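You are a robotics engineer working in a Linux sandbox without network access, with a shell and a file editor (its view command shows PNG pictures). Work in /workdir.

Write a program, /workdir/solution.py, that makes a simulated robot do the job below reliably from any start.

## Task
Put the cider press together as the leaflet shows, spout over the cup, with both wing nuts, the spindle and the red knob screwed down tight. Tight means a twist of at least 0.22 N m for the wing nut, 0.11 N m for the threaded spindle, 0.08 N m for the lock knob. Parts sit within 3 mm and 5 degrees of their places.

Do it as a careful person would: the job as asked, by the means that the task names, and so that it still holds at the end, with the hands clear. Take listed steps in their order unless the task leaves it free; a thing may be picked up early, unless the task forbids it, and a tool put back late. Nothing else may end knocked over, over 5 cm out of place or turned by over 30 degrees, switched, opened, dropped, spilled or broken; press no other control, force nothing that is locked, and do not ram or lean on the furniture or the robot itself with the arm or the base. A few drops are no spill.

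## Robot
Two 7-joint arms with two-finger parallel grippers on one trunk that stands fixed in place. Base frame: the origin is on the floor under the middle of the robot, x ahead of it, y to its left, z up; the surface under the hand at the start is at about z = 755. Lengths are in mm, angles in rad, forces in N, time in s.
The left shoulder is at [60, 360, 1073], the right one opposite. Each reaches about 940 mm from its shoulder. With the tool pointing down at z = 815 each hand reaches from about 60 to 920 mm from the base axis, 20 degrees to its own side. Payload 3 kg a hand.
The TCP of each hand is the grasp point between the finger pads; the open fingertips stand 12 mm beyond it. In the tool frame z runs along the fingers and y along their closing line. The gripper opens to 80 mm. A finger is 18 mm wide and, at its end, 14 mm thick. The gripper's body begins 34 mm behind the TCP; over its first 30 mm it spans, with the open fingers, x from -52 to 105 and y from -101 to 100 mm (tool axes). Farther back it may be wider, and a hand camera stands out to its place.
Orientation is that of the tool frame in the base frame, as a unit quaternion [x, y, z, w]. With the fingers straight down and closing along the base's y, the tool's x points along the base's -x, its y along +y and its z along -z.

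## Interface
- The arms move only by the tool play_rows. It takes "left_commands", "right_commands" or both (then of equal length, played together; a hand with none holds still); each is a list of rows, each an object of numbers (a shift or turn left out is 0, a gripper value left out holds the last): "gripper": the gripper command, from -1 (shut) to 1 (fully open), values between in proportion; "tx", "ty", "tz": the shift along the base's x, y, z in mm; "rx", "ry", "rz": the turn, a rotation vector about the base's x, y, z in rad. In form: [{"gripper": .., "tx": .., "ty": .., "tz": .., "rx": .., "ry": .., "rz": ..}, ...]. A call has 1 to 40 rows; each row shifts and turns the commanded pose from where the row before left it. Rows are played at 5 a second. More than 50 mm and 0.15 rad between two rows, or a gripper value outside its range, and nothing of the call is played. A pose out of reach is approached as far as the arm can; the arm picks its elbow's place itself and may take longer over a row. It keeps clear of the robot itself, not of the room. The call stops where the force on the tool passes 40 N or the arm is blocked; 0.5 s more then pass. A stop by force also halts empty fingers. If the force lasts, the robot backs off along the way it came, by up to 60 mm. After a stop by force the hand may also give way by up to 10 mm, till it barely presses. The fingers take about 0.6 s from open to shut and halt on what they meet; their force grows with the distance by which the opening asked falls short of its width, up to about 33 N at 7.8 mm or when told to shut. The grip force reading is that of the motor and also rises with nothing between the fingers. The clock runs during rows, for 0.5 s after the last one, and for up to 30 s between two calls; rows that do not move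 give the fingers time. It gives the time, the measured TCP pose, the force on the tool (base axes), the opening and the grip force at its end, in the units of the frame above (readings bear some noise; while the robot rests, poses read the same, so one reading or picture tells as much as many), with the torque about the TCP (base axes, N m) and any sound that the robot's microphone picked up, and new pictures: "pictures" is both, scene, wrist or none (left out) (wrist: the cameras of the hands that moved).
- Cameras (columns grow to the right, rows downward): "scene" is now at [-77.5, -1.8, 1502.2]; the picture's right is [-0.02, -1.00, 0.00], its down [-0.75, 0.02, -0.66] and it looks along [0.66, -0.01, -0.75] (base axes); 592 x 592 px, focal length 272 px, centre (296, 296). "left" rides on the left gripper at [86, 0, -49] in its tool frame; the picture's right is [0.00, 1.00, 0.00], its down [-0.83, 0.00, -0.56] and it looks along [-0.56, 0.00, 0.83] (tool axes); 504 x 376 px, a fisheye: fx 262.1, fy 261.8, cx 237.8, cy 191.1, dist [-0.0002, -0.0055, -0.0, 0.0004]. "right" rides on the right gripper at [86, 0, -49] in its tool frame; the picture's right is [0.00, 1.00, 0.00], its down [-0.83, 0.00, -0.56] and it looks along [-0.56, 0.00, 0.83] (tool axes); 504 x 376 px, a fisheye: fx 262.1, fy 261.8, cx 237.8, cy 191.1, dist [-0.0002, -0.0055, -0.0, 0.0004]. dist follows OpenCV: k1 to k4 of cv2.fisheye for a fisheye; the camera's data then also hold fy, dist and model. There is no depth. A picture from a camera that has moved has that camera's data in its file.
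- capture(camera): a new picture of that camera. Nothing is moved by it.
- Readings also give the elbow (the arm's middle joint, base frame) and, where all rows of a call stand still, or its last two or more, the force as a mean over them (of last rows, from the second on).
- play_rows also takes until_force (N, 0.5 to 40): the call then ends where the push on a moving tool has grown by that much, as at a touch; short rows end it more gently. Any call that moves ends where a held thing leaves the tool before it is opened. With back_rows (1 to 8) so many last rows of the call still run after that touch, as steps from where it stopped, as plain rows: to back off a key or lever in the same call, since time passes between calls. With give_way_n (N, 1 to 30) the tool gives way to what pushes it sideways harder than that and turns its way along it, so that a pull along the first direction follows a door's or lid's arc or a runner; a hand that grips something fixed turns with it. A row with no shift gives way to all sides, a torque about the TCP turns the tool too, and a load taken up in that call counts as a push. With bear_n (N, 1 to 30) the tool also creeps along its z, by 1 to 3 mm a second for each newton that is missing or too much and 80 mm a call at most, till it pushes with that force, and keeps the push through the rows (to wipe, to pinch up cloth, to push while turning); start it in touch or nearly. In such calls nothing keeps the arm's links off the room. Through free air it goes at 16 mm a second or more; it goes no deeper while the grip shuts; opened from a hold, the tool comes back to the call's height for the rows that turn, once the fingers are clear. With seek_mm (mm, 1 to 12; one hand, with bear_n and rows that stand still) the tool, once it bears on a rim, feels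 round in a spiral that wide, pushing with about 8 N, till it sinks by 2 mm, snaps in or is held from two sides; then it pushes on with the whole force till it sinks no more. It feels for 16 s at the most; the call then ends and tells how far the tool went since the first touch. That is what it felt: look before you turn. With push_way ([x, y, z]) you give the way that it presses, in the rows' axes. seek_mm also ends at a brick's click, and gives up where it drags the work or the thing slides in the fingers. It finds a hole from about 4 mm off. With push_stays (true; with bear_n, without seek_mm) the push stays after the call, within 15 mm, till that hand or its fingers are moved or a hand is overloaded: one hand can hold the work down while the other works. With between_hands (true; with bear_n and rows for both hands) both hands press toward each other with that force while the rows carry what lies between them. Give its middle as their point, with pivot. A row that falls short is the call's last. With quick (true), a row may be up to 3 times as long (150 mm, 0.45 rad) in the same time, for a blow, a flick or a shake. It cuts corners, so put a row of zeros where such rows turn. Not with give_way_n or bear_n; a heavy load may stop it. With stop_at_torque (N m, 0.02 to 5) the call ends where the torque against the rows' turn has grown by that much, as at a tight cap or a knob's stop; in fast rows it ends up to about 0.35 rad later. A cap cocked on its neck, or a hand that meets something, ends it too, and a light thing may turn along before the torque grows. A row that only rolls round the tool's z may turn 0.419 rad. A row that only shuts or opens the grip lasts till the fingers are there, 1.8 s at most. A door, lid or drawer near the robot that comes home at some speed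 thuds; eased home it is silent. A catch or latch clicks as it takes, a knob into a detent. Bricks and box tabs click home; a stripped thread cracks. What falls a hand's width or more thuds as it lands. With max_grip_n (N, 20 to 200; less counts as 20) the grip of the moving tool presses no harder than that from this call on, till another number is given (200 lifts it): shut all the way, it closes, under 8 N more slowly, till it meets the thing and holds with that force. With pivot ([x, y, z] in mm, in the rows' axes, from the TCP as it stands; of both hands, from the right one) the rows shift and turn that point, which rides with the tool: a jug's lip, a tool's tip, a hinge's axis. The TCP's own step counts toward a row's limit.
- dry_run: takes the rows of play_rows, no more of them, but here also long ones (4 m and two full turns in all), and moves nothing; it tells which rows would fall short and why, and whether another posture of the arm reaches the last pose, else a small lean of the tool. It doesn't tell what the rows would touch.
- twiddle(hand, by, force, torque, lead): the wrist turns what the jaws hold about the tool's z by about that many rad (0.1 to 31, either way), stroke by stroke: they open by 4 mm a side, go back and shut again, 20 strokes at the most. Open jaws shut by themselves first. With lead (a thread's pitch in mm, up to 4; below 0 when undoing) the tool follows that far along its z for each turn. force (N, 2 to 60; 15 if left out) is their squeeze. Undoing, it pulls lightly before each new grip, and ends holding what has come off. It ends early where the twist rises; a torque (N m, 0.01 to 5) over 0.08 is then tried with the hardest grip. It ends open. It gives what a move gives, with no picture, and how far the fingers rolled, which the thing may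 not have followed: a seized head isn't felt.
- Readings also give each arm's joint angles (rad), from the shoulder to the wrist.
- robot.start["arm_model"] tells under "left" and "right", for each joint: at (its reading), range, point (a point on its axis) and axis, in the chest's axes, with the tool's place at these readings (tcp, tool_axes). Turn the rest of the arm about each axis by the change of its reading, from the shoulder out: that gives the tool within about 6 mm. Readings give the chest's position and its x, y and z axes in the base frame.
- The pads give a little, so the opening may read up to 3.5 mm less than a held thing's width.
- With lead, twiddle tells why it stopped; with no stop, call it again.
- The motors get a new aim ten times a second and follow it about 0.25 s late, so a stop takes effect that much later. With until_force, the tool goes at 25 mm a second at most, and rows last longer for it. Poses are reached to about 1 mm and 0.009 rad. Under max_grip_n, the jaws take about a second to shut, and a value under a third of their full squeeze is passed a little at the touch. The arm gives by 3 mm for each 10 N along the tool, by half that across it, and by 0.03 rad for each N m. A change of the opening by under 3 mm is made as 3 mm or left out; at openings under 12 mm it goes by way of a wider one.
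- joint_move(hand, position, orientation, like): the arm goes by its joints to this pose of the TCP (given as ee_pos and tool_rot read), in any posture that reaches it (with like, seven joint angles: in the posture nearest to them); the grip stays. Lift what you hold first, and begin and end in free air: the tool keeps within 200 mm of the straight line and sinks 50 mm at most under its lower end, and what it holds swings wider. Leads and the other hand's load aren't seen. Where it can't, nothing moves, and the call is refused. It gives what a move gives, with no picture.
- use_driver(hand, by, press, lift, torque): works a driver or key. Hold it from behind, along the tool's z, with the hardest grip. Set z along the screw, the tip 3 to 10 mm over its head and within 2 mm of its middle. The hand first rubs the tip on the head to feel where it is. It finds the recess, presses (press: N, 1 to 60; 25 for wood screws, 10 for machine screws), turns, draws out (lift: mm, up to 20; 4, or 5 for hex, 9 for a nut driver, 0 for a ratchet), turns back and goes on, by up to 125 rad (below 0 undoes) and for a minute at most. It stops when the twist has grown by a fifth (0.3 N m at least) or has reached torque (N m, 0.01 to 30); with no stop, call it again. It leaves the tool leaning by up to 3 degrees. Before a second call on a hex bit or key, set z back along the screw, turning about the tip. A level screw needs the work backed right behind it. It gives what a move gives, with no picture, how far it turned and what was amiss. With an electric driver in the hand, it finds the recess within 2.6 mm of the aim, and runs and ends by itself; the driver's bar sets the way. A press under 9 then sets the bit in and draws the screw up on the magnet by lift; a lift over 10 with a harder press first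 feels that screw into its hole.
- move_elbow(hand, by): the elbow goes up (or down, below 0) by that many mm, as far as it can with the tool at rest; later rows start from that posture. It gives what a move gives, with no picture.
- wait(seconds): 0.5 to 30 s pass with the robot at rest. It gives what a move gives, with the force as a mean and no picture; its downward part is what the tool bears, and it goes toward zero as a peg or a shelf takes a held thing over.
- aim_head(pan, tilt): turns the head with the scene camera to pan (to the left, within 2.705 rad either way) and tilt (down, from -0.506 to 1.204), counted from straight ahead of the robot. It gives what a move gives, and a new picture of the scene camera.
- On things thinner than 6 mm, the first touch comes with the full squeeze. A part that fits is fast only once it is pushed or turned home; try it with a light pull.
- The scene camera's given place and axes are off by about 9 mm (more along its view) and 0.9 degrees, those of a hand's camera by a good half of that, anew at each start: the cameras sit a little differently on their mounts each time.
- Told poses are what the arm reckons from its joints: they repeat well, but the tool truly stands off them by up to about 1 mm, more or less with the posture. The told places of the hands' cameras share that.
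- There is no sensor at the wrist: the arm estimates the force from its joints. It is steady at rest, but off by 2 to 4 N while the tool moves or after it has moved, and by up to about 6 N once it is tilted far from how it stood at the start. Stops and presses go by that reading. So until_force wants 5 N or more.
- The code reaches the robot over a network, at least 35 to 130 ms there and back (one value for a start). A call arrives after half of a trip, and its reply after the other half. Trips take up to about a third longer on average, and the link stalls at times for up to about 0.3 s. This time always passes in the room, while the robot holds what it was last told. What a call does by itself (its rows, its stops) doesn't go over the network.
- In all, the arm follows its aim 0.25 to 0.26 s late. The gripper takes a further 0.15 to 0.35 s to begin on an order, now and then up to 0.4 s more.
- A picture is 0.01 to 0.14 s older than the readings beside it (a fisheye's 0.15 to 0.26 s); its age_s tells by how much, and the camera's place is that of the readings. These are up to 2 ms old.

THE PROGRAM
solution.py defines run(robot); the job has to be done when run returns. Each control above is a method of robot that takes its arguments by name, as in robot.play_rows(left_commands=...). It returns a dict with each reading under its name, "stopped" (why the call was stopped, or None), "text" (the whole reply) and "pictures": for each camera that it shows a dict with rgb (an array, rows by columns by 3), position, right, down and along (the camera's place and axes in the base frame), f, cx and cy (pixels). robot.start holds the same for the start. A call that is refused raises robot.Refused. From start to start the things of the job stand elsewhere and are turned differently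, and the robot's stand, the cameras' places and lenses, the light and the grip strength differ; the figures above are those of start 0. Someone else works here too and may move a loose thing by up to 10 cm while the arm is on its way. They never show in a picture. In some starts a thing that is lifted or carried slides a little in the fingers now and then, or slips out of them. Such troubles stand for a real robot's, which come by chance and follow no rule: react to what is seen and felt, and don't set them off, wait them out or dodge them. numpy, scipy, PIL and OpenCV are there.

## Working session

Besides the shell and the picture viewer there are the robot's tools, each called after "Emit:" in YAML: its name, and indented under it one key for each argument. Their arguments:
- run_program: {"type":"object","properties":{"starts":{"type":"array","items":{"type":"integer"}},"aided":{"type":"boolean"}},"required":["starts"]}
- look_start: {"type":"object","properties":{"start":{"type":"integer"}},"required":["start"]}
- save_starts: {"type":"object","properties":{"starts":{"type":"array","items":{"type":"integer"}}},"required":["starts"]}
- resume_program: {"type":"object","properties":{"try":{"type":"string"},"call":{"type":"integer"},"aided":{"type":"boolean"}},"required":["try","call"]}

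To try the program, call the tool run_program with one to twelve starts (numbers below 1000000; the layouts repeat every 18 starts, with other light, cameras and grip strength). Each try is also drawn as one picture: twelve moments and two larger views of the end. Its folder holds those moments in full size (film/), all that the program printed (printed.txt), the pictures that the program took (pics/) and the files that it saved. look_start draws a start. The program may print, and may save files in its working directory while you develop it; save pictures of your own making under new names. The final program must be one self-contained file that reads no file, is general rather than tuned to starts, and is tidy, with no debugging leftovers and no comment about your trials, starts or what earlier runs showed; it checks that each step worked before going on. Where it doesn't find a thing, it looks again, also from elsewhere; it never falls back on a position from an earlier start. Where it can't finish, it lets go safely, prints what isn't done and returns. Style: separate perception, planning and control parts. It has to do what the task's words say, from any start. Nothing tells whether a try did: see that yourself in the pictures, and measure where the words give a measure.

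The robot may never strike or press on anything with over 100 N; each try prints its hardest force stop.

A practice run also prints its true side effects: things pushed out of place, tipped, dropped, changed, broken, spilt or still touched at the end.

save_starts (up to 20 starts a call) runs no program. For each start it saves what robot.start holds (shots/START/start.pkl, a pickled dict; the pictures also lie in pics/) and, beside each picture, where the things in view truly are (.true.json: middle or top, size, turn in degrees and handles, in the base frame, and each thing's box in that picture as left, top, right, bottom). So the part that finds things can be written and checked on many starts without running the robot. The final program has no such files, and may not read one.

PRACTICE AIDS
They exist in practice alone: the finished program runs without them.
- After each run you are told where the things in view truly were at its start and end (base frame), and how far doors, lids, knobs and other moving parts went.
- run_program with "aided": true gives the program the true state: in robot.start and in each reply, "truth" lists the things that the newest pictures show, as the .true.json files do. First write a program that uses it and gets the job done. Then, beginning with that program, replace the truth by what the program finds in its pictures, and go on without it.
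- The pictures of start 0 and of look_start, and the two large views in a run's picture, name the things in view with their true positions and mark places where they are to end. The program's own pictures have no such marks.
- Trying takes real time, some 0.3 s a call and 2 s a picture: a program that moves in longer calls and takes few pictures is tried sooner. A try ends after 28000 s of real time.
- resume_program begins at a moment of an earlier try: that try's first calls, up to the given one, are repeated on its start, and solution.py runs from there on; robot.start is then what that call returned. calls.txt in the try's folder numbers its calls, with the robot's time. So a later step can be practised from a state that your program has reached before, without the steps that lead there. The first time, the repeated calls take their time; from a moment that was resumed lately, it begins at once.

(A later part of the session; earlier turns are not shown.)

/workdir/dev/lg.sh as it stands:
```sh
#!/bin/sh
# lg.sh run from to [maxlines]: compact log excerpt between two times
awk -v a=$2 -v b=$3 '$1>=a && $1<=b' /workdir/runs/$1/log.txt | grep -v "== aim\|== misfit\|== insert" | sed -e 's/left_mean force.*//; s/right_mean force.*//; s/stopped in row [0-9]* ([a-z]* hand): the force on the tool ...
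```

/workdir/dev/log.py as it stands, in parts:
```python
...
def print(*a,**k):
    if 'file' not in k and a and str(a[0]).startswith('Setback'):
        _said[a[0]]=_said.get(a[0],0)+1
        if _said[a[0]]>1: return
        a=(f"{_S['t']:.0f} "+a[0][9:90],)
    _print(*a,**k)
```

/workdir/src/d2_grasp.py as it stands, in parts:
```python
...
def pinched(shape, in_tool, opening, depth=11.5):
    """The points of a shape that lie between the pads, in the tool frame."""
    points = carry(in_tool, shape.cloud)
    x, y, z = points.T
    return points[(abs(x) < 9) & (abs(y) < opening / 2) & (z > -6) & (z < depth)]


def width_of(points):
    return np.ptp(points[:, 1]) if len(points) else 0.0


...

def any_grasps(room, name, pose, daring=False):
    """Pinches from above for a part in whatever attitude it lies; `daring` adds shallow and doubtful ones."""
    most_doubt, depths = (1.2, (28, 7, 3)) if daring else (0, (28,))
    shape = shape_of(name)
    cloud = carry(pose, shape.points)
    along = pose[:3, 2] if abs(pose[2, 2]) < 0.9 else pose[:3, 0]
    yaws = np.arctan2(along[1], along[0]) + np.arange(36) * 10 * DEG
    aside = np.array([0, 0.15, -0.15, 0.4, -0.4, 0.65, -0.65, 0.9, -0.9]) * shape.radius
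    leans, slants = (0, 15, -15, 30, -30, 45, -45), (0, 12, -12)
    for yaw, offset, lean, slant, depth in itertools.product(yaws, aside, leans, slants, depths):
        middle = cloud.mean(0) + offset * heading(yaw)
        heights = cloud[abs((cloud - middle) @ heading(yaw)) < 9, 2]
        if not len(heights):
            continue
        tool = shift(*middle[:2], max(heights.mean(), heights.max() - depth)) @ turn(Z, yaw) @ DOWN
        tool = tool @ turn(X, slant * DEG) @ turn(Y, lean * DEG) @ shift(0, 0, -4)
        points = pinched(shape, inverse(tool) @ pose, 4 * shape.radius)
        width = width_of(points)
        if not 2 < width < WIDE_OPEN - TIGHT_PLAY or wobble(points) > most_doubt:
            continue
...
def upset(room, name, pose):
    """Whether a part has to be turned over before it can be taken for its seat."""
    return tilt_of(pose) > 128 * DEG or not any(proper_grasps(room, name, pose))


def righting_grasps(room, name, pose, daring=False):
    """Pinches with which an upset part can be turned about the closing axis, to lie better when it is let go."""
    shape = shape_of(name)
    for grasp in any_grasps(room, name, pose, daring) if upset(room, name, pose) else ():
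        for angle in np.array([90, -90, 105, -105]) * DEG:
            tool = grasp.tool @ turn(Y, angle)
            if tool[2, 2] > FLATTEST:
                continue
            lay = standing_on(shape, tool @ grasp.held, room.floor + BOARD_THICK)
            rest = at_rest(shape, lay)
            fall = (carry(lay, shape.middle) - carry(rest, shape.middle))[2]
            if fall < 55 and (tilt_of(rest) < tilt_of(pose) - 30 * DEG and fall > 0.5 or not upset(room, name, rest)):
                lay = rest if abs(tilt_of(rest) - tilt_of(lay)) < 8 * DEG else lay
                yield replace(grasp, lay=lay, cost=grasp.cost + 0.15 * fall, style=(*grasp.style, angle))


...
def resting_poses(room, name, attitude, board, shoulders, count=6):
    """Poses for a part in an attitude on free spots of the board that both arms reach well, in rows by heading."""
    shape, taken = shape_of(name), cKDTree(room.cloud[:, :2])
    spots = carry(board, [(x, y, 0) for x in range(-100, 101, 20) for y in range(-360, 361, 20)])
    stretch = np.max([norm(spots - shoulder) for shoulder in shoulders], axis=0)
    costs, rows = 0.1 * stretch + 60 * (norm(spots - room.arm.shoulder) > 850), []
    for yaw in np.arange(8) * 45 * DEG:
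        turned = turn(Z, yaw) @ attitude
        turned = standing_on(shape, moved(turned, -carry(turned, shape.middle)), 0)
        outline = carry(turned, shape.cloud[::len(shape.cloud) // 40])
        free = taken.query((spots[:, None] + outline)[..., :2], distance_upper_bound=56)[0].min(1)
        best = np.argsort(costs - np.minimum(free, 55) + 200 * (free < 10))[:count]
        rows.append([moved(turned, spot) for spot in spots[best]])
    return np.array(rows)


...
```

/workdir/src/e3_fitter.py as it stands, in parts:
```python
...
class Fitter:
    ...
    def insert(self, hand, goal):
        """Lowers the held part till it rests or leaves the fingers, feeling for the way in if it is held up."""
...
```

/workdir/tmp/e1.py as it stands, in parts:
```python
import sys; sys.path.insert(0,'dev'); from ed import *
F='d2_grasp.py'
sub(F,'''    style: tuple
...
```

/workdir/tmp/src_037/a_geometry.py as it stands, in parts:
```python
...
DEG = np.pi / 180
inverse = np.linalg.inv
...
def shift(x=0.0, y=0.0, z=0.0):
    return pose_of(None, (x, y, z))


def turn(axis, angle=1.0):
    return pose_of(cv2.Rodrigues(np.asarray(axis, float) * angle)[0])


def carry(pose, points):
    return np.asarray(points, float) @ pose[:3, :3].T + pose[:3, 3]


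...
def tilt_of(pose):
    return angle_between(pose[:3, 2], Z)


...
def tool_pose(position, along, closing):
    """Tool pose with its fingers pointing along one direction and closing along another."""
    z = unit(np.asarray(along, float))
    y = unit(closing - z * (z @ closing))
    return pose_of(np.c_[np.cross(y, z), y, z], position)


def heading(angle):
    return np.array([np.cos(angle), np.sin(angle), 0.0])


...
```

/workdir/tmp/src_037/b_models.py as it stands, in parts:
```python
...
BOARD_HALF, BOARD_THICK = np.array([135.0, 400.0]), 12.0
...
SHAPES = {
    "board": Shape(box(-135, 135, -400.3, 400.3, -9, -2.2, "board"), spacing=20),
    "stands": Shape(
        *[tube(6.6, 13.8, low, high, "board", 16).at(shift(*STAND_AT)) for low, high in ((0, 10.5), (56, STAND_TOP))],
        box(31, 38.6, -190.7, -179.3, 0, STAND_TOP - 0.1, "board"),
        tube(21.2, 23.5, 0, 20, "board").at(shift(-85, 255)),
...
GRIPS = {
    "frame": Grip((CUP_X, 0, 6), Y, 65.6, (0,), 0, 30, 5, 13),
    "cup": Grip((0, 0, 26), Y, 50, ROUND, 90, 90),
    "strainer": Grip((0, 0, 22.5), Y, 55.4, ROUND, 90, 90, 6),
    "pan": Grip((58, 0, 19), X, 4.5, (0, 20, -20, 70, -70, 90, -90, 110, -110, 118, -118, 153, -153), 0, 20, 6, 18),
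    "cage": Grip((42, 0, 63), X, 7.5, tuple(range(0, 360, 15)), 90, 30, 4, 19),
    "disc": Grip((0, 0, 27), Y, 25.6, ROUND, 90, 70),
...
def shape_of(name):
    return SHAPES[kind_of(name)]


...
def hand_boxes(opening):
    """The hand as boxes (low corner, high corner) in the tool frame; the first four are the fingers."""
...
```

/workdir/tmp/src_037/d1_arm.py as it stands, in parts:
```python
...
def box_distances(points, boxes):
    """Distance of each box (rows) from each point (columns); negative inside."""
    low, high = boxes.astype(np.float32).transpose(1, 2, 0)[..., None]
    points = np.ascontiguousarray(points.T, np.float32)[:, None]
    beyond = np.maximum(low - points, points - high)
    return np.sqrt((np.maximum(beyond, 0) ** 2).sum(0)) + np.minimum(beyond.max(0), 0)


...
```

```bash
cd /workdir; cat > tmp/e2.py <<'E'
import sys; sys.path.insert(0,'dev'); from ed import *
F='d2_grasp.py'
sub(F,'def any_grasps(room, name, pose, daring=False):','def any_grasps(room, name, pose, daring=False, leans=(0, 15, -15, 30, -30, 45, -45)):')
sub(F,'''    leans, slants = (0, 15, -15, 30, -30, 45, -45), (0, 12, -12)
    for yaw, offset, lean, slant, depth in itertools.product(yaws, aside, leans, slants, depths):
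        middle = cloud.mean(0) + offset * heading(yaw)
''','''    for yaw, offset, lean, slant, depth in itertools.product(yaws, aside, leans, (0, 12, -12), depths):
        middle = cloud.mean(0) + offset * heading(yaw)
''')
sub(F,'''    shape = shape_of(name)
    for grasp in any_grasps(room, name, pose, daring) if upset(room, name, pose) else ():
        for angle in np.array([90, -90, 105, -105]) * DEG:
''','''    shape, leans = shape_of(name), (20, -20, 30, -30, 45, -45, 60, -60)
    for grasp in any_grasps(room, name, pose, daring, leans) if upset(room, name, pose) else ():
        for angle in np.array([75, -75, 90, -90, 105, -105]) * DEG:
''')
sub(F,'''            if fall < 55 and (tilt_of(rest) < tilt_of(pose) - 30 * DEG and fall > 0.5 or not upset(room, name, rest)):
''','''            if fall < 80 and (tilt_of(rest) < tilt_of(pose) - 30 * DEG or not upset(room, name, rest)):
''')
sub(F,'''        free = taken.query((spots[:, None] + outline)[..., :2], distance_upper_bound=56)[0].min(1)
        best = np.argsort(costs - np.minimum(free, 55) + 200 * (free < 10))[:count]
''','''        free = taken.query((spots[:, None] + outline)[..., :2], distance_upper_bound=56)[0].min(1)
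        inside = (BOARD_HALF - abs(carry(inverse(board), spots[:, None] + outline)[..., :2])).min((1, 2))
        best = np.argsort(costs - np.minimum(free, 55) - 0.3 * np.minimum(inside, 35) + 200 * (free < 10))[:count]
''')
E
python3 tmp/e2.py; cat > tmp/k3.py <<'E'
import sys; sys.path.insert(0,'/workdir/dev')
from lib import *
g=GRIPS['cage']; sh=SHAPES['cage']
for lean in (0,20,30,40,50):
  for contact,inset in (((42,0,63),4),((42,0,66),4)):
    out=[]
    for spin in np.arange(0,12,2.):
        pads=turn(Z,spin*DEG)@tool_pose(contact,-Z,g.closing)@turn(Y,lean*DEG)
        held=inverse(pads@shift(0,0,-inset))
        out.append([round(width_of(pinched(sh,held,26.5,d)),1) for d in (9,11.5,14)])
    gap=[box_distances(carry(held,sh.cloud),hand_boxes(o)).min(1).round(1) for o in (26.5,)]
    print(lean,contact[2],np.array(out).tolist(),gap)
E
python3 tmp/k3.py
```

```text
0 63 [[8.6, 8.6, 8.7], [8.6, 8.6, 8.6], [8.7, 8.7, 8.7], [8.5, 8.5, 8.5], [8.5, 8.5, 8.5], [8.7, 8.7, 8.7]] [array([ 9.3,  3.7, 14.7, 12.5, 26.2, 42.2, 60.2, 40.2, 44.2, 48.2, 82.2], dtype=float32)]
0 66 [[8.6, 8.6, 8.6], [8.6, 8.6, 8.6], [8.7, 8.7, 8.7], [8.5, 8.5, 8.5], [8.6, 8.6, 8.6], [8.7, 8.7, 8.7]] [array([ 9.3,  6.7, 14.8, 12.7, 29.2, 45.2, 63.2, 43.2, 46.4, 51.2, 85.2], dtype=float32)]
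20 63 [[8.6, 8.6, 9.8], [8.9, 8.9, 9.9], [9.2, 9.2, 10.5], [8.6, 8.6, 11.7], [9.0, 9.0, 12.0], [8.9, 8.9, 9.4]] [array([ 9.3,  1.2, 14.7, 10.2, 16.9, 30.4, 46.2, 27. , 55.2, 53.1, 67.3], dtype=float32)]
20 66 [[8.6, 8.6, 8.6], [8.9, 9.0, 9.0], [8.8, 9.0, 9.0], [8.6, 8.6, 8.6], [8.6, 9.0, 9.0], [8.9, 8.9, 8.9]] [array([ 9.3,  4.1, 15. , 10.9, 19.9, 33.4, 49.1, 29.8, 58.1, 56.1, 70.1], dtype=float32)]
30 63 [[9.6, 9.6, 10.4], [8.2, 9.0, 11.8], [8.7, 9.0, 11.7], [8.6, 8.6, 16.6], [9.0, 9.0, 16.8], [9.5, 9.5, 16.9]] [array([ 9.3,  0.4, 14.7,  8.7, 10.9, 22.7, 39.1, 21.4, 61.5, 52.7, 61. ], dtype=float32)]
30 66 [[8.6, 8.6, 9.4], [8.9, 9.1, 9.5], [9.2, 9.2, 9.2], [8.6, 8.8, 9.3], [9.0, 9.0, 9.0], [8.9, 8.9, 9.6]] [array([ 9.3,  3.3, 15.2,  9.3, 13.9, 25.6, 41.9, 24. , 64.5, 55.7, 63.6], dtype=float32)]
40 63 [[8.0, 8.2, 11.8], [8.2, 9.1, 16.8], [8.7, 9.0, 16.7], [8.6, 8.6, 16.6], [9.0, 9.0, 16.8], [9.3, 9.3, 14.7]] [array([ 9.3,  0.2, 14.9,  5. ,  4.1, 15.8, 33.7, 16.8, 67.4, 50.2, 55.7], dtype=float32)]
40 66 [[9.8, 9.8, 9.8], [8.9, 8.9, 9.1], [9.2, 9.2, 9.3], [8.6, 8.6, 9.3], [9.0, 9.0, 9.7], [9.5, 9.5, 9.5]] [array([ 9.3,  2.8, 15.3,  6.7,  7.1, 18.5, 35.9, 19. , 70.4, 53.2, 57.9], dtype=float32)]
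50 63 [[8.9, 8.9, 16.9], [8.2, 9.1, 16.8], [8.4, 8.7, 16.7], [8.6, 8.8, 14.5], [8.9, 8.9, 14.6], [9.3, 9.4, 13.3]] [array([ 9.3,  0.5, 15.2,  1.3, -2.1, 11.5, 29.5, 15.1, 71. , 46. , 51.5], dtype=float32)]
50 66 [[9.6, 9.6, 9.6], [8.9, 8.9, 9.1], [8.4, 8.9, 9.3], [8.6, 8.6, 8.8], [9.0, 9.0, 9.0], [9.5, 9.5, 9.5]] [array([ 9.3,  2.9, 15.3,  3.3,  0.1, 13.4, 31.4, 15.9, 74. , 49. , 53.4], dtype=float32)]
```

```bash
cd /workdir; sed -i 's/"cage": Grip((42, 0, 63), X, 7.5, tuple(range(0, 360, 15)), 90, 30, 4, 19)/"cage": Grip((42, 0, 65.5), X, 7.5, tuple(range(0, 360, 15)), 90, 40, 4, 19)/' src/b_models.py;  export OMP_NUM_THREADS=1 OPENBLAS_NUM_THREADS=1; (timeout 560 python3 dev/p5.py 13 cage disc pan knob beam strainer > tmp/p5a.txt 2>&1 &  timeout 560 python3 dev/p5.py 5 cage disc pan knob beam nut > tmp/p5b.txt 2>&1; wait); cat tmp/p5a.txt tmp/p5b.txt | sed 's/  */ /g'
```

```text
13 strainer 180 at[-20. 278.] t179 | l [ 5.9 0. -20. 0. 28. 1.3] w56 c13 | -> t106>35 [-97. 127.] | r [30 0 0] w56 c5 SEAT 17s
13 pan 180 at[ 98. 250.] t179 | l [ 3.5 67.9 30. 0. 28. -1.6] w22 c22 | -> t90>90 [-95. 171.] | r [ -0.1 -11.3 -30. -12. 28. 1.6] w23 c19 | -> t82>0 [-111. -352.] | r [ 0 1 -153] w4 c5 SEAT 19s
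13 cage 90 at[-41. 144.] t90 | l [-30 0 0] w9 c11 SEAT 1s
13 disc 180 at[-36. 100.] t179 | l [ 5.2 0. -20. 0. 28. 1.3] w74 c14 | -> t105>133 [-96. 133.] | r [ 1.3 -6.2 -20. 0. 28. 1.3] w74 c18 | -> t58>0 [-100. 100.] | l [0 0 0] w26 c4 SEAT 42s
13 disc 133 at[-31. 209.] t133 | l [ 4.1 16.4 60. -12. 28. -1.3] w47 c23 | -> t71>0 [-60. 140.] | l [0 1 0] w26 c4 SEAT 13s
13 beam 180 at[-25. 169.] t179 | l [ 1. 18.6 30. 0. 28. -1.6] w36 c17 | -> t90>90 [-92. 133.] | l [30 0 0] w36 c11 SEAT 5s
13 beam -90 at[-52. 163.] t90 | l [ 7.2 80.6 30. 0. 28. -1.6] w22 c25 | -> t90>90 [-69. 149.] | l [30 0 0] w36 c10 SEAT 5s
13 knob 180 at[ 15. 289.] t175 | l [ 5.5 0. -20. 0. 28. 1.3] w31 c9 | -> t108>90 [-90. 172.] | l [80 0 0] w30 c8 SEAT 43s
13 knob 65 at[ -23. -110.] t65 | r [-50 1 0] w30 c7 SEAT 3s
5 pan 180 at[111. 129.] t179 | NONE 26s
5 cage 90 at[114. 229.] t90 | l [-30 0 0] w9 c11 SEAT 0s
5 disc 180 at[ 71. 197.] t179 | l [ 5.2 0. -20. 0. 28. 1.3] w74 c15 | -> t105>133 [ 14. 232.] | l [ 1.7 0. 15. 0. 28. ] w74 c13 | -> t133>133 [ 16. 288.] | l [ 4.4 -6.2 -20. 0. 28. 1.3] w74 c19 | -> t58>0 [ 40. 220.] | l [0 0 0] w26 c5 SEAT 43s
5 disc 133 at[ 75. 227.] t133 | l [ 3.7 0. 15. 0. 28. ] w74 c13 | -> t133>133 [ 23. 293.] | l [ 1.2 -6.2 -20. 12. 28. 1.3] w74 c21 | -> t60>0 [ 20. 220.] | l [0 1 0] w26 c5 SEAT 21s
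5 beam 180 at[ 57. 265.] t179 | l [ 2.7 18.6 30. 0. 28. -1.6] w36 c17 | -> t90>90 [-105. 174.] | l [ 0.3 0. 0. 0. 28. ] w22 c5 | -> t90>90 [-86. 165.] | l [-30 1 0] w36 c11 SEAT 8s
5 beam -90 at[ 33. 281.] t90 | l [ 7.3 0. 0. 0. 28. ] w29 c6 | -> t90>90 [-16. 346.] | l [ 6.5 -49.6 -30. 0. 28. 1.6] w22 c18 | -> t90>90 [-86. 164.] | r [-30 1 0] w36 c11 SEAT 12s
5 nut 1 180 at[ 56. -106.] t179 | NONE 202s
5 nut 1 122 at[ 8. -243.] t124 | r [ 4.3 -3.2 30. 0. 28. ] w19 c10 | -> t124>124 [ -94. -354.] | r [-110 1 0] w41 c8 SEAT 5s
5 knob 180 at[ 88. -75.] t175 | NONE 206s
5 knob 65 at[-32. 281.] t65 | l [-70 1 0] w30 c8 SEAT 1s
```

```bash
cd /workdir; sh dev/lg.sh 037_start19 895 1004 200 130 | sed 's/ Q\[.*//; s/ stops so far.*//' | awk 'NR<22 || /R \[0. 0. -/ || /SETB/' | cut -c1-125 | head -50; sh dev/lg.sh 037_start19 985 1003 20 130 | sed 's/ stops so far.*//' | head -14
```

```text
 895.4 #594 play r [0. 0. -1.2] R [0. 0. -251.4] stop_at_torque -> [699.2 -121.2 1010.6] F[2.9 -1.4 0.] Tz0.06 o25.4
 896.6 #595 play r -> [699. -120.8 1010.6] F[-0.1 -0.1 0.2] Tz0.05 o35.6 
 899.6 #596 play r R [0. 0. 251.4] -> [699. -121.1 1010.4] F[-0.8 -0.3 -0.1] Tz0.14 o35.6
 900.8 #597 play r -> [699. -121.2 1010.7] F[-0.4 -0.4 0.] Tz0.18 o25.1 
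 903.6 #598 play r [0. 0. -1.2] R [0. 0. -251.6] stop_at_torque -> [699.2 -121.3 1009.3] F[2.3 -2.3 1.1] Tz0.07 o24.8
 904.8 #599 play r -> [698.7 -120.9 1009.2] F[-1.3 -0.5 0.7] Tz0.07 o36.0 
 907.7 #600 play r R [0. 0. 251.5] -> [698.7 -121.7 1009.3] F[-1.3 -1.5 0.9] Tz0.1 o36.0
 908.9 #601 play r -> [699. -121.5 1009.4] F[0.1 -3.8 0.7] Tz0.08 o25.7 
 911.7 #602 play r [0. 0. -1.2] R [0. 0. -251.4] stop_at_torque -> [699.4 -121.4 1008.2] F[3.7 -1.7 0.8] Tz0.02 o25.7
 912.9 #603 play r -> [699. -120.9 1008.2] F[0.4 0.7 1.] Tz0.07 o35.6 
 915.8 #604 play r R [0. 0. 251.5] -> [698.1 -120.4 1008.4] F[-0.3 -0.6 1.3] Tz-0.01 o35.6
 917.0 #605 play r -> [698.8 -121.4 1008.2] F[1.1 -2.1 1.7] Tz0.03 o25.4 
 920.7 #606 play r R [0. 0. -251.3] stop_at_torque -> [698.9 -120.9 1008.4] F[-0.7 -0.6 0.8] Tz0.16 o25.7
 921.9 #607 play r -> [699. -120.9 1008.3] F[-0.9 0. 0.7] Tz0.04 o35.6 
 922.7 #608 play r -> [699. -121. 1008.3] F[-0.9 -0.1 0.9] Tz0.04 o35.6 
 925.5 #609 play r R [0. 0. 251.5] -> [698.9 -120.5 1008.8] F[1.2 0.2 0.6] Tz0.01 o35.6
 926.7 #610 play r -> [699.2 -121.3 1008.5] F[2. -1.8 1.6] Tz0.11 o25.4 
 929.9 #611 play r R [0. 0. -251.2] stop_at_torque -> [698.6 -120.7 1008.6] F[-0.8 1.6 0.3] Tz0.13 o25.7
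 931.0 #612 play r -> [698.7 -120.7 1008.6] F[-0.6 1. 0.2] Tz0.1 o35.6 
 931.8 #613 play r -> [698.7 -120.7 1008.6] F[-0.5 1. 0.2] Tz0.1 o35.6 
 934.6 #614 play r R [0. 0. 251.1] -> [699. -120.9 1008.8] F[0.1 -0.3 0.8] Tz0.04 o35.6
 940.2 #616 play r R [0. 0. -251.2] stop_at_torque -> [698.8 -120.8 1008.3] F[-2. -2. 1.] Tz0.22 o25.7
 949.2 #621 play r R [0. 0. -251.5] stop_at_torque -> [699.1 -121.2 1008.4] F[1.2 -0.4 0.9] Tz-0.06 o25.7
 958.2 #626 play r R [0. 0. -251.5] stop_at_torque -> [698.6 -121. 1008.6] F[-0.4 -0.2 0.4] Tz0.16 o25.7
 966.8 #631 play r R [0. 0. -251.6] stop_at_torque -> [698.3 -120.6 1008.5] F[0.5 -1.3 0.6] Tz0.21 o25.7
 975.6 #636 play r R [0. 0. -251.] stop_at_torque -> [698.4 -120.7 1008.1] F[-4.1 -0.2 0.7] Tz0.11 o25.7
 984.4 #641 play r R [0. 0. -251.6] stop_at_torque -> [698.4 -120.8 1008.3] F[-2.2 0.2 0.6] Tz0.05 o25.7
 993.2 #646 play r R [0. 0. -252.2] stop_at_torque -> [698.5 -120.8 1007.8] F[-3.5 -2.4 0.6] Tz0.06 o25.7
1002.3 #651 play r R [0. 0. -251.6] stop_at_torque -> [698.8 -121.2 1008.1] F[-0.6 0.1 -0.5] Tz0.08 o25.7
1003.3 SETBACK the spindle does not draw tight
 985.4 #642 play r -> [698.5 -120.9 1008.3] F[-1.1 -1. 0.6] Tz0.03 o35.6 
 986.2 #643 play r -> [698.4 -120.8 1008.3] F[-0.9 -1. 0.6] Tz0.03 o35.6 
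 989.0 #644 play r R [0. 0. 251.4] -> [698.8 -121.1 1008.] F[-1.7 -0.3 1.2] Tz0.09 o35.6
 990.2 #645 play r -> [699.3 -121.4 1007.7] F[-1. -1.4 1.9] Tz0.11 o25.4 
 993.2 #646 play r R [0. 0. -252.2] stop_at_torque -> [698.5 -120.8 1007.8] F[-3.5 -2.4 0.6] Tz0.06 o25.7
 994.4 #647 play r -> [698.5 -120.8 1007.8] F[-0.6 -0.5 -0.4] Tz0.07 o35.6 
 995.2 #648 play r -> [698.5 -120.8 1007.8] F[-0.6 -0.6 -0.3] Tz0.06 o35.6 
 998.0 #649 play r R [0. 0. 252.] -> [699. -121. 1008.] F[-2.3 -0.8 0.1] Tz0.05 o35.6
 999.1 #650 play r -> [699. -121.4 1008.8] F[-1.3 -2.4 2.3] Tz0.07 o25.4 
1002.3 #651 play r R [0. 0. -251.6] stop_at_torque -> [698.8 -121.2 1008.1] F[-0.6 0.1 -0.5] Tz0.08 o25.7
```

```bash
cd /workdir; sh dev/lg.sh 037_start19 800 852 40 150 | sed 's/ Q\[.*//; s/ stops so far.*//' ; sh dev/lg.sh 037_start19 1003 1250 400 130 | sed 's/ Q\[.*//; s/ stops so far.*//' | grep -A1 -E "R \[0. 0. -2|==|find|track|misf" | grep -v "^--" | grep -v "join\|press" | cut -c1-125 | sed 's/ stop_at_torque//; s/ play r//; s/R \[0. 0. /R/' | head -56
```

```text
 800.4 #535 join l -> [675.7 -134.1 1095.3] F[-0.3 1. -1.5] Tz-0.33 o24.8
 801.5 #536 join l -> [694.4 -120.7 1080.7] F[0.7 0.6 -2.1] Tz-0.4 o24.8
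 802.6 [141] held spindle p[93] [698. -120.5 1061.4] y-60.1 t0.6 c0.6 e0.73 s0.4
 802.6 [142] press frame p[93] [666.7 -120.3 877.5] y-0.3 t0.0 c0.3 e0.61 s0.1
 802.6 [143] track beam p[93] [699.9 -121.5 971.6] y-0.3 t0.0 c0.7 e0.63 s0.3
 802.6 aim [1.8 -0.9 -69.7] [-0.5 -0.3 0.] held [-62.9 -1.6 29.1] [92.6 2.2 -37.7]
 804.1 #539 play l [1.8 -0.9 -14.7] -> [695.6 -121.6 1065.7] F[1.4 1.8 -2.] Tz-0.5 o24.8
 805.3 [144] held spindle p[94] [699.6 -121.3 1046.4] y-60.0 t0.2 c0.5 e0.72 s0.4
 805.3 [145] press frame p[94] [666.6 -120.5 877.5] y-0.4 t0.0 c0.3 e0.64 s0.1
 805.3 [146] track beam p[94] [699.8 -121.9 971.6] y-0.2 t0.0 c0.6 e0.67 s0.4
 805.3 aim [0.3 -0.6 -54.7] [-0.1 0.2 0.] held [-62.8 -1.8 29.1] [92.6 2.4 -37.8]
 806.7 #542 play l [0.3 -0.6 -3.7] -> [695.9 -122.4 1062.5] F[0.2 0.6 -2.1] Tz-0.39 o24.8
 807.8 [147] held spindle p[95] [699.6 -122.5 1043.4] y-60.0 t0.2 c0.5 e0.74 s0.4
 807.8 [148] press frame p[95] [666.6 -120.7 877.6] y-0.4 t0.0 c0.3 e0.62 s0.1
 807.8 [149] track beam p[95] [699.9 -122.1 971.7] y-0.2 t0.0 c0.5 e0.69 s0.4
 807.8 aim [0.3 0.5 -51.5] [-0.1 0.1 0.] held [-62.8 -1.8 29.] [92.6 2.4 -37.6]
 809.1 #545 play l [0.3 0.5 -2.5] -> [697.1 -121.1 1059.9] F[0.4 -0.5 -2.4] Tz-0.23 o24.8
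 810.2 [150] held spindle p[96] [700.9 -121.6 1040.7] y-60.0 t0.2 c0.5 e0.73 s0.4
 810.2 [151] press frame p[96] [666.7 -120.9 877.4] y-0.4 t0.0 c0.2 e0.60 s0.1
 810.2 [152] track beam p[96] [699.9 -122.2 971.5] y-0.2 t0.0 c0.5 e0.69 s0.4
 810.2 aim [-0.9 -0.6 -49.] [-0.1 0.2 -0.] held [-62.8 -1.8 29.1] [92.6 2.4 -37.7]
 811.5 #548 play l [-0.9 -0.6 -1.5] -> [695.5 -121.7 1058.1] F[-0.1 0. -3.] Tz-0.29 o24.8
 813.6 #549 play l [0. 0. -52.] until_force -> [696.3 -121.3 1030.1] F[-1.3 3.5 -3.3] Tz-0.58 o24.8
 820.8 #550 play l bear_n seek_mm -> [696.5 -121.5 1012.4] F[0. 4.5 -2.] Tz-0.48 o24.8 
 822.0 #551 play l -> [696.5 -122.4 1011.7] F[-0.5 0. 0.] Tz-0.31 o31.9 
 823.2 #552 play l [-50.5 -7. 20.7] -> [646.1 -128.6 1032.6] F[1.8 1.2 -1.3] Tz-0.5 o31.9
 824.3 [153] press frame p[97] [666.7 -120.9 877.6] y-0.4 t0.0 c1.2 e0.67 s0.3
 824.3 [154] track spindle p[97] [700. -122.1 991.6] y-63.2 t0.4 c1.5 e0.67 s0.5
 824.3 misfit 0.3 mm 0.4 deg
 824.3 == screw spindle (call 554)
 825.9 #555 play r -> [381.1 -520.4 1129.8] F[0. -0.4 1.8] Tz-0.01 o35.6 
 828.0 #556 join l -> [676.6 56.3 1120.4] F[1. 0.7 -0.4] Tz-0.3 o31.9
 829.3 #557 join l -> [635.4 227.1 1174.1] F[2.7 0. -0.1] Tz-0.24 o31.9
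 831.3 #558 join l -> [544.9 355.5 1195.6] F[0.9 0.4 -0.2] Tz-0.22 o31.9
 833.4 #559 join l -> [464. 466.6 1156.4] F[1.7 1.2 -1.] Tz0.02 o31.9
 834.7 #560 join l -> [380.2 520.2 1130.7] F[2.9 0. -1.1] Tz-0.09 o31.9
 837.3 #561 join r -> [587.4 -388. 1167.2] F[-0.7 -0.4 1.7] Tz0.1 o35.6
 839.1 #562 join r -> [700.3 -122.8 1115.6] F[-0.9 0.2 0.1] Tz-0.03 o35.6
 840.9 #563 join r -> [701.1 -122.3 1040.7] F[-1.6 -0.1 1.8] Tz0.09 o35.6
 842.0 [155] press frame p[98] [664.9 -119.5 877.3] y-0.4 t0.0 c1.4 e0.59 s0.4
1003.3 == recover (call 652)
1005.7 #654 -> [698.8 -121.2 1008.1] F[-0.9 -0.3 -0.4] Tz0.09 o35.6 
1020.6 == fetch spindle (call 667)
1031.2 [158] find spindle p[103, 104] [698.3 -120.8 980.9] y-71.6 t0.0 c1.3 e0.67 s0.5
1031.2 == screw spindle (call 673)
1037.0 #674 -> [674. -135.9 1113.] F[-1.7 -1. 0.4] Tz0.01 o35.6 
1049.1 == tighten_round right spindle (call 684)
1050.3 #685 -> [698.8 -121.6 1007.3] F[0.4 -1.9 0.9] Tz0.03 o25.4 
1055.3 #686 [0. 0. -0.] R-252.6] -> [698.9 -121.2 1007.1] F[-0.6 -0.5 1.8] Tz0.07 o25.7
1056.5 #687 -> [698.8 -121.2 1007.1] F[-0.6 -0.5 1.5] Tz0.04 o35.6 
1064.3 #690 R-251.4] -> [698.2 -120.5 1006.5] F[-3.8 1. 1.6] Tz0.14 o25.7
1065.3 #691 -> [699.3 -120.6 1006.5] F[-1.1 -0.6 0.4] Tz0.01 o35.6 
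1072.1 #694 R-251.3] -> [698.5 -120.9 1006.4] F[-1.3 0.3 0.5] Tz0.09 o25.7
1073.1 #695 -> [698.5 -120.9 1006.3] F[-1. -0.1 0.5] Tz0.05 o35.6 
1079.9 #698 R-251.4] -> [698.7 -121. 1006.8] F[0.5 -1. 1.2] Tz0.09 o25.7
1081.1 #699 -> [698.8 -121.1 1006.6] F[-1.5 -1.1 1.2] Tz0.06 o35.6 
1088.3 #702 R-251.3] -> [698.8 -121.1 1006.8] F[-1.1 -2.4 0.8] Tz0.13 o25.7
1089.5 #703 -> [698.7 -121. 1006.8] F[-0.7 -0.7 0.7] Tz0.03 o35.6 
1097.7 #706 R-251.2] -> [698.1 -120.6 1006.3] F[-2.2 0.3 1.5] Tz0.13 o25.7
1099.0 #707 -> [699.1 -120.8 1006.1] F[-1.7 -0.7 1.9] Tz0.14 o35.6 
1107.0 #710 R-251.4] -> [698.2 -120.7 1006.3] F[-4. 0.5 1.6] Tz0.06 o25.7
1108.2 #711 -> [699.3 -121.9 1006.1] F[-0.4 -1. 1.2] Tz0.0 o35.6 
1115.8 #714 R-251.4] -> [699.3 -121.9 1006.] F[0.1 -0.3 1.6] Tz0.07 o25.7
1116.8 #715 -> [699.2 -121.9 1006.] F[-0.8 -0.6 1.7] Tz0.05 o35.6 
1125.7 #718 R-251.5] -> [698.8 -121.4 1006.7] F[-3.5 -0.5 1.1] Tz0.12 o25.7
1127.1 #719 -> [699.9 -121.3 1006.6] F[-0.1 -0.8 0.3] Tz0.05 o35.6 
1136.8 #723 R-251.2] -> [698.6 -121.3 1006.3] F[-0.3 -3.5 0.2] Tz0.14 o25.7
1138.1 #724 -> [698.5 -121.2 1006.3] F[-0.4 -2.1 0.3] Tz0.05 o35.6 
1145.8 #728 R-252.2] -> [698.5 -121. 1006.7] F[-2.1 -3.9 0.6] Tz0.0 o25.7
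1146.8 #729 -> [698.5 -121.1 1006.7] F[-1.1 -1.9 0.2] Tz0.05 o35.6 
1154.6 #733 R-251.] -> [698.8 -121.5 1006.2] F[-2. -1.9 1.3] Tz0.06 o25.7
1155.8 #734 -> [698.8 -121. 1006.4] F[-0.3 -1.4 0.9] Tz0.01 o35.6 
1164.3 #738 R-251.6] -> [699.1 -121.9 1006.4] F[-2. -2.1 1.4] Tz0.11 o25.7
1165.5 #739 -> [699.1 -120.9 1006.3] F[-1.7 -0.2 0.4] Tz0.14 o35.6 
1174.4 #743 R-251.6] -> [698.5 -121.1 1006.1] F[-2.5 -3. 1.4] Tz0.08 o25.7
1175.6 #744 -> [698.8 -120.8 1006.2] F[-1.3 -0.4 0.9] Tz0.05 o35.6 
1183.4 #748 R-251.4] -> [698.5 -121.6 1006.2] F[-1.6 -4.3 0.8] Tz0.15 o25.7
1184.6 #749 -> [698.6 -120.4 1006.1] F[-1.2 -1.6 1.5] Tz0.1 o35.6 
1194.1 #753 R-252.3] -> [698. -120.9 1006.4] F[-4.1 -2.1 1.] Tz0.17 o25.7
1195.3 #754 -> [698.7 -120.6 1006.2] F[-1.5 -0.9 0.4] Tz0.06 o35.6 
1202.9 #758 R-251.5] -> [698.6 -121.3 1006.7] F[-1.4 -2.8 0.4] Tz0.11 o25.7
1203.9 #759 -> [698.4 -120.5 1006.4] F[-0.8 -0.7 0.8] Tz0.06 o35.6 
1212.0 #763 R-251.5] -> [698.9 -121.5 1006.8] F[-2. -2.6 1.1] Tz0.24 o25.7
1213.2 #764 -> [698.7 -120.4 1006.7] F[-0.6 -0.1 0.5] Tz0.08 o35.6 
1213.2 == recover (call 764)
1215.6 #766 -> [698.7 -120.4 1006.8] F[-0.7 -0.1 0.5] Tz0.08 o35.6 
1229.3 == fetch spindle (call 777)
1240.5 [162] find spindle p[110, 111] [698. -121.4 981.1] y-76.6 t0.0 c0.9 e0.68 s0.5
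1240.5 == screw spindle (call 783)
1244.1 #784 -> [684.6 -146.5 1103.] F[-2.5 -0.1 0.3] Tz0.04 o35.6 
```

```bash
cd /workdir; cat > dev/tw.py <<'E'
import glob,re,sys
for f in sorted(glob.glob(f'runs/{sys.argv[1]}*/log.txt')):
    L=open(f).read().split('\n'); cur=None; out={}
    for i,l in enumerate(L):
        m=re.search(r'== (\w+) (?:(left|right) )?(\w+)',l)
        if m: cur=(m.group(3),m.group(2)[0]) if m.group(1)=='tighten_round' else None
        if cur and 'stop_at_torque' in l:
            g=lambda s:(float(re.search(r'Tz(\S+)',s).group(1)),float(re.search(r' o(\S+)',s).group(1)))
            try: a,b=g(l),g(L[i+1])
            except Exception: continue
            out.setdefault(cur,[]).append(f"{a[0]-b[0]:.2f}".replace('0.','.')+('!' if 'stopped' in l else ''))
            o=a[1]
            out[cur+('o',)]=o
    print(f[5:-8],*[f"{k[0][:2]}{k[1]} o{out[k+('o',)]} [{' '.join(v[5:22])}]" for k,v in out.items() if len(k)==2])
E
python3 dev/tw.py 037; python3 dev/tw.py 032
```

```text
037_start18 spl o25.1 [.00 -.03 -.04 .42 .43] knr o28.4 [.04 .04 .33 .08! .07!]
037_start19 spr o25.7 [.01 .00 -.05 .12 .03 .09 -.03 .08 .12 .04 .02 -.01 -.01 .03 .13 .04 .03] knr o29.1 [-.04 -.04 .06 .16 .23]
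037_start20
037_start21 spl o25.5 [-.02 -.02 -.01 .16 .14] knl o29.0 [-.01 -.01 -.03 .07! .22]
037_start23 spl o25.4 [-.02 -.01 -.05 .22 -.05!]
037_start24 spr o25.3 [-.03 -.03 .00 .22 .41] knr o29.0 [.02 -.01 -.01 .30 .08 .25]
037_start25 spr o25.0 [-.02 .03 -.01 .09 .19 .16] knr o29.2 [.00 -.09 .07 .00! .30]
037_start27 spr o25.3 [.02 .02 .02 .16 -.12!]
037_start28 spl o25.5 [.01 .00 .10 .23 .07 .30] knl o28.7 [.00 .06 -.04 .08! .07!]
037_start29 spr o25.2 [-.02 .03 -.19 -.02! -.03!] knr o28.3 [-.05 .00 .03 .05! -.16!]
037_start31
037_start32 spr o25.1 [-.03 -.03 -.01 -.05! .07 -.03 -.02 -.02 -.04 .05!] knr o28.4 [.07 .01 .01 .06! .06!]
032_start0 spl o25.5 [-.02 -.02 -.02 .33 .11 -.04!] knl o28.6 [-.01 -.02 .22 .08! .04!]
032_start12 spl o25.5 [-.01 .01 -.01 .21 .24] knl o29.0 [.00 -.08 .01 .20 .13!]
032_start14 spl o25.7 [.06 .12 .00 -.13 .13 .11 .00 .08 .15] knr o28.6 [-.01 -.05 -.01 .26 .21]
032_start15 spr o25.2 [-.04 -.02 .04 .04 -.01! -.05!] knr o28.3 [-.10 .02 -.08 .05! .04!]
032_start16 spr o25.7 [-.02 -.03 -.03 .21 .16] knr o28.6 [-.02 -.02 .03 .34 .37]
032_start17 spl o25.3 [-.04 -.01 .03 .08 .07 .12 .04 .14 .04 .09 -.06 .08 .12] knr o29.1 [.01 -.01 .06 .04! .32]
032_start3 spl o25.0 [-.02 -.03 -.03 .01! .01 .02!] knl o29.0 [.02 .03 .03 .08! .02!]
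032_start4 spr o25.2 [-.03 -.01 -.03 .02 -.04! .16] knr o28.6 [-.02 -.01 -.07 -.02! .09!]
032_start5 spl o24.8 [-.05 .04 -.06 .26 .26] knl o28.4 [-.01 -.06 -.04 -.01! .13!]
032_start6 spr o25.7 [.07 .01 .08 .16 .19]
032_start7
032_start8 spr o25.2 [-.01 .06 .01 -.10! -.02!] knr o28.2 [.00 -.03 .00 .05! .01!]
```

```bash
cd /workdir; for r in 037_start29 037_start18 037_start32; do awk '/== tighten_round/{on=1} /== misfit/{on=0} on' runs/$r/log.txt | grep -B1 -A1 "stopped" | sed -e 's/  */ /g; s/-> \[[^]]*\]//; s/ stops so far.*//; s/ play .//' | cut -c1-230; echo; done; grep -n "stop_at_torque" runs/037_start29/calls.txt | tail -1 | cut -c1-300
```

```text
1075.9 #712  F[ 0.6 -0.6 -0.6] Tz-0.14 o25.2 q7=-3.10 left_mean force: [-0.12, 2.98, -0.51] right_mean force: [0.75, -0.93, -0.64]
1078.3 #713 [ 0. 0. -0.1] R [ 0. 0. -252.2] stop_at_torque  F[-0.8 -0.2 -0.5] Tz-0.02 o25.2 q7=-0.45
1079.3 #714  F[ 0.2 0.2 -0.5] Tz0.0 o36.4 q7=-0.45 left_mean force: [0.15, 2.84, -0.32] right_mean force: [0.07, -0.08, -0.54]
--
1083.8 #717  F[ 1.1 -0.5 0.7] Tz-0.08 o24.7 q7=-3.16 left_mean force: [0.34, 2.72, -0.27] right_mean force: [0.66, -0.14, 0.41]
1085.0 #718 R [ 0. 0. -255.2] stop_at_torque  F[-0.4 -0.2 0.3] Tz-0.06 o25.2 q7=-2.48
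1086.1 #719  F[-0.3 -0.4 0. ] Tz-0.03 o36.4 q7=-2.48 left_mean force: [0.02, 2.64, 0.07] right_mean force: [-0.35, -0.42, 0.12]
--
1254.4 #834  F[-0.4 -1.5 0.2] Tz-0.04 o28.3 q7=-3.12 left_mean force: [0.51, 2.85, -0.76] right_mean force: [-0.44, -1.17, 0.04]
1256.1 #835 [ 0. 0. -0.2] R [ 0. 0. -252.8] stop_at_torque  F[0.3 1.4 1. ] Tz0.04 o28.6 q7=-1.72
1257.1 #836  F[-1.4 1.7 0.4] Tz-0.01 o39.5 q7=-1.72 left_mean force: [0.63, 3.29, -1.31] right_mean force: [-0.91, 1.51, 0.52]
--
1260.6 #839  F[-0.3 0.5 2.5] Tz-0.14 o28.6 q7=-3.23 left_mean force: [0.71, 3.33, -1.37] right_mean force: [-0.58, 0.55, 2.72]
1261.7 #840 R [ 0. 0. -259.2] stop_at_torque  F[-0.4 -1.9 1.1] Tz-0.06 o28.3 q7=-2.73
1263.0 #841  F[-0.8 -0.6 -0.1] Tz0.1 o40.3 q7=-2.72 left_mean force: [0.38, 3.9, -1.35] right_mean force: [-0.66, -0.69, 0.11]

1469.1 #1025  F[ 1.1 -3. 2.7] Tz-0.07 o28.8 q7=-3.29 left_mean force: [2.08, 0.13, -0.62] right_mean force: [-0.06, -2.4, 2.41]
1470.2 #1026 R [ 0. 0. -262.9] stop_at_torque  F[-0.3 -1.1 3.3] Tz-0.14 o28.6 q7=-2.74
1471.4 #1027  F[-1.8 0. 3.4] Tz-0.22 o39.6 q7=-2.74 left_mean force: [2.03, 0.09, -0.65] right_mean force: [-1.37, -0.12, 3.43]
--
1474.2 #1030  F[-2.7 -0.2 3. ] Tz-0.12 o28.8 q7=-3.30 left_mean force: [2.02, 0.16, -0.69] right_mean force: [-2.33, -0.22, 2.96]
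1475.5 #1031 R [ 0. 0. -263.3] stop_at_torque  F[0.3 2.3 1.6] Tz-0.01 o28.4 q7=-2.65
1476.6 #1032  F[-0.6 2.7 1.3] Tz-0.08 o40.3 q7=-2.65 left_mean force: [2.06, 0.14, -0.68] right_mean force: [-0.49, 2.49, 1.48]

1014.0 #642  F[ 1.4 -1. -1. ] Tz-0.06 o25.4 q7=-3.08 left_mean force: [-0.84, 1.18, -0.11] right_mean force: [0.67, -0.49, -0.85]
1016.9 #643 [ 0. 0. -0.2] R [ 0. 0. -250.8] stop_at_torque  F[-0.6 -0.8 -1.6] Tz-0.03 o25.4 q7=0.21 stopped in row 10 (right hand): the torque grew by the amount asked; the commanded pose is now the measured one
1018.2 #644  F[-0.9 -0.1 -1.7] Tz0.02 o36.5 q7=0.21 left_mean force: [-0.77, 1.05, 0.22] right_mean force: [-0.79, -0.26, -1.87]
--
1077.1 #672  F[-0.2 -1.8 -2. ] Tz-0.07 o25.4 q7=-3.08 left_mean force: [-0.79, 1.01, 0.34] right_mean force: [-0.2, -1.43, -1.92]
1078.3 #673 R [ 0. 0. -250.5] stop_at_torque  F[ 0.6 -2.2 -0.5] Tz0.09 o25.1 q7=-2.69 stopped in row 3 (right hand): the torque grew by the amount asked; the commanded pose is now the measured one
1079.3 #674  F[ 0.6 -1.9 -0.4] Tz0.04 o36.2 q7=-2.69 left_mean force: [0.11, 1.15, -0.14] right_mean force: [0.53, -1.98, -0.5]
--
1260.4 #797  F[-0.3 -0.2 -1.6] Tz0.14 o28.9 q7=-3.11 left_mean force: [-0.25, 3.14, 0.48] right_mean force: [-0.26, -0.65, -1.31]
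1263.4 #798 R [ 0. 0. -252.4] stop_at_torque  F[-1.8 -2.1 -1.3] Tz0.09 o28.6 q7=-0.16 stopped in row 10 (right hand): the torque grew by the amount asked; the commanded pose is now the measured one
1264.6 #799  F[-0.3 -1.8 -2.2] Tz0.03 o39.7 q7=-0.16 left_mean force: [0.3, 2.6, 0.06] right_mean force: [-0.55, -1.9, -2.06]
--
1269.1 #802  F[ 0.3 -1.7 -1.1] Tz-0.05 o28.6 q7=-3.15 left_mean force: [-0.18, 2.05, 0.65] right_mean force: [0.4, -1.82, -1.02]
1270.3 #803 R [ 0. 0. -254.8] stop_at_torque  F[ 2. -3.4 -2.4] Tz0.11 o28.4 q7=-2.69 stopped in row 3 (right hand): the torque grew by the amount asked; the commanded pose is now the measured one
1271.6 #804  F[ 2. -1.7 -2.4] Tz0.05 o40.5 q7=-2.69 left_mean force: [-0.16, 2.57, 1.11] right_mean force: [1.83, -2.02, -2.56]
```

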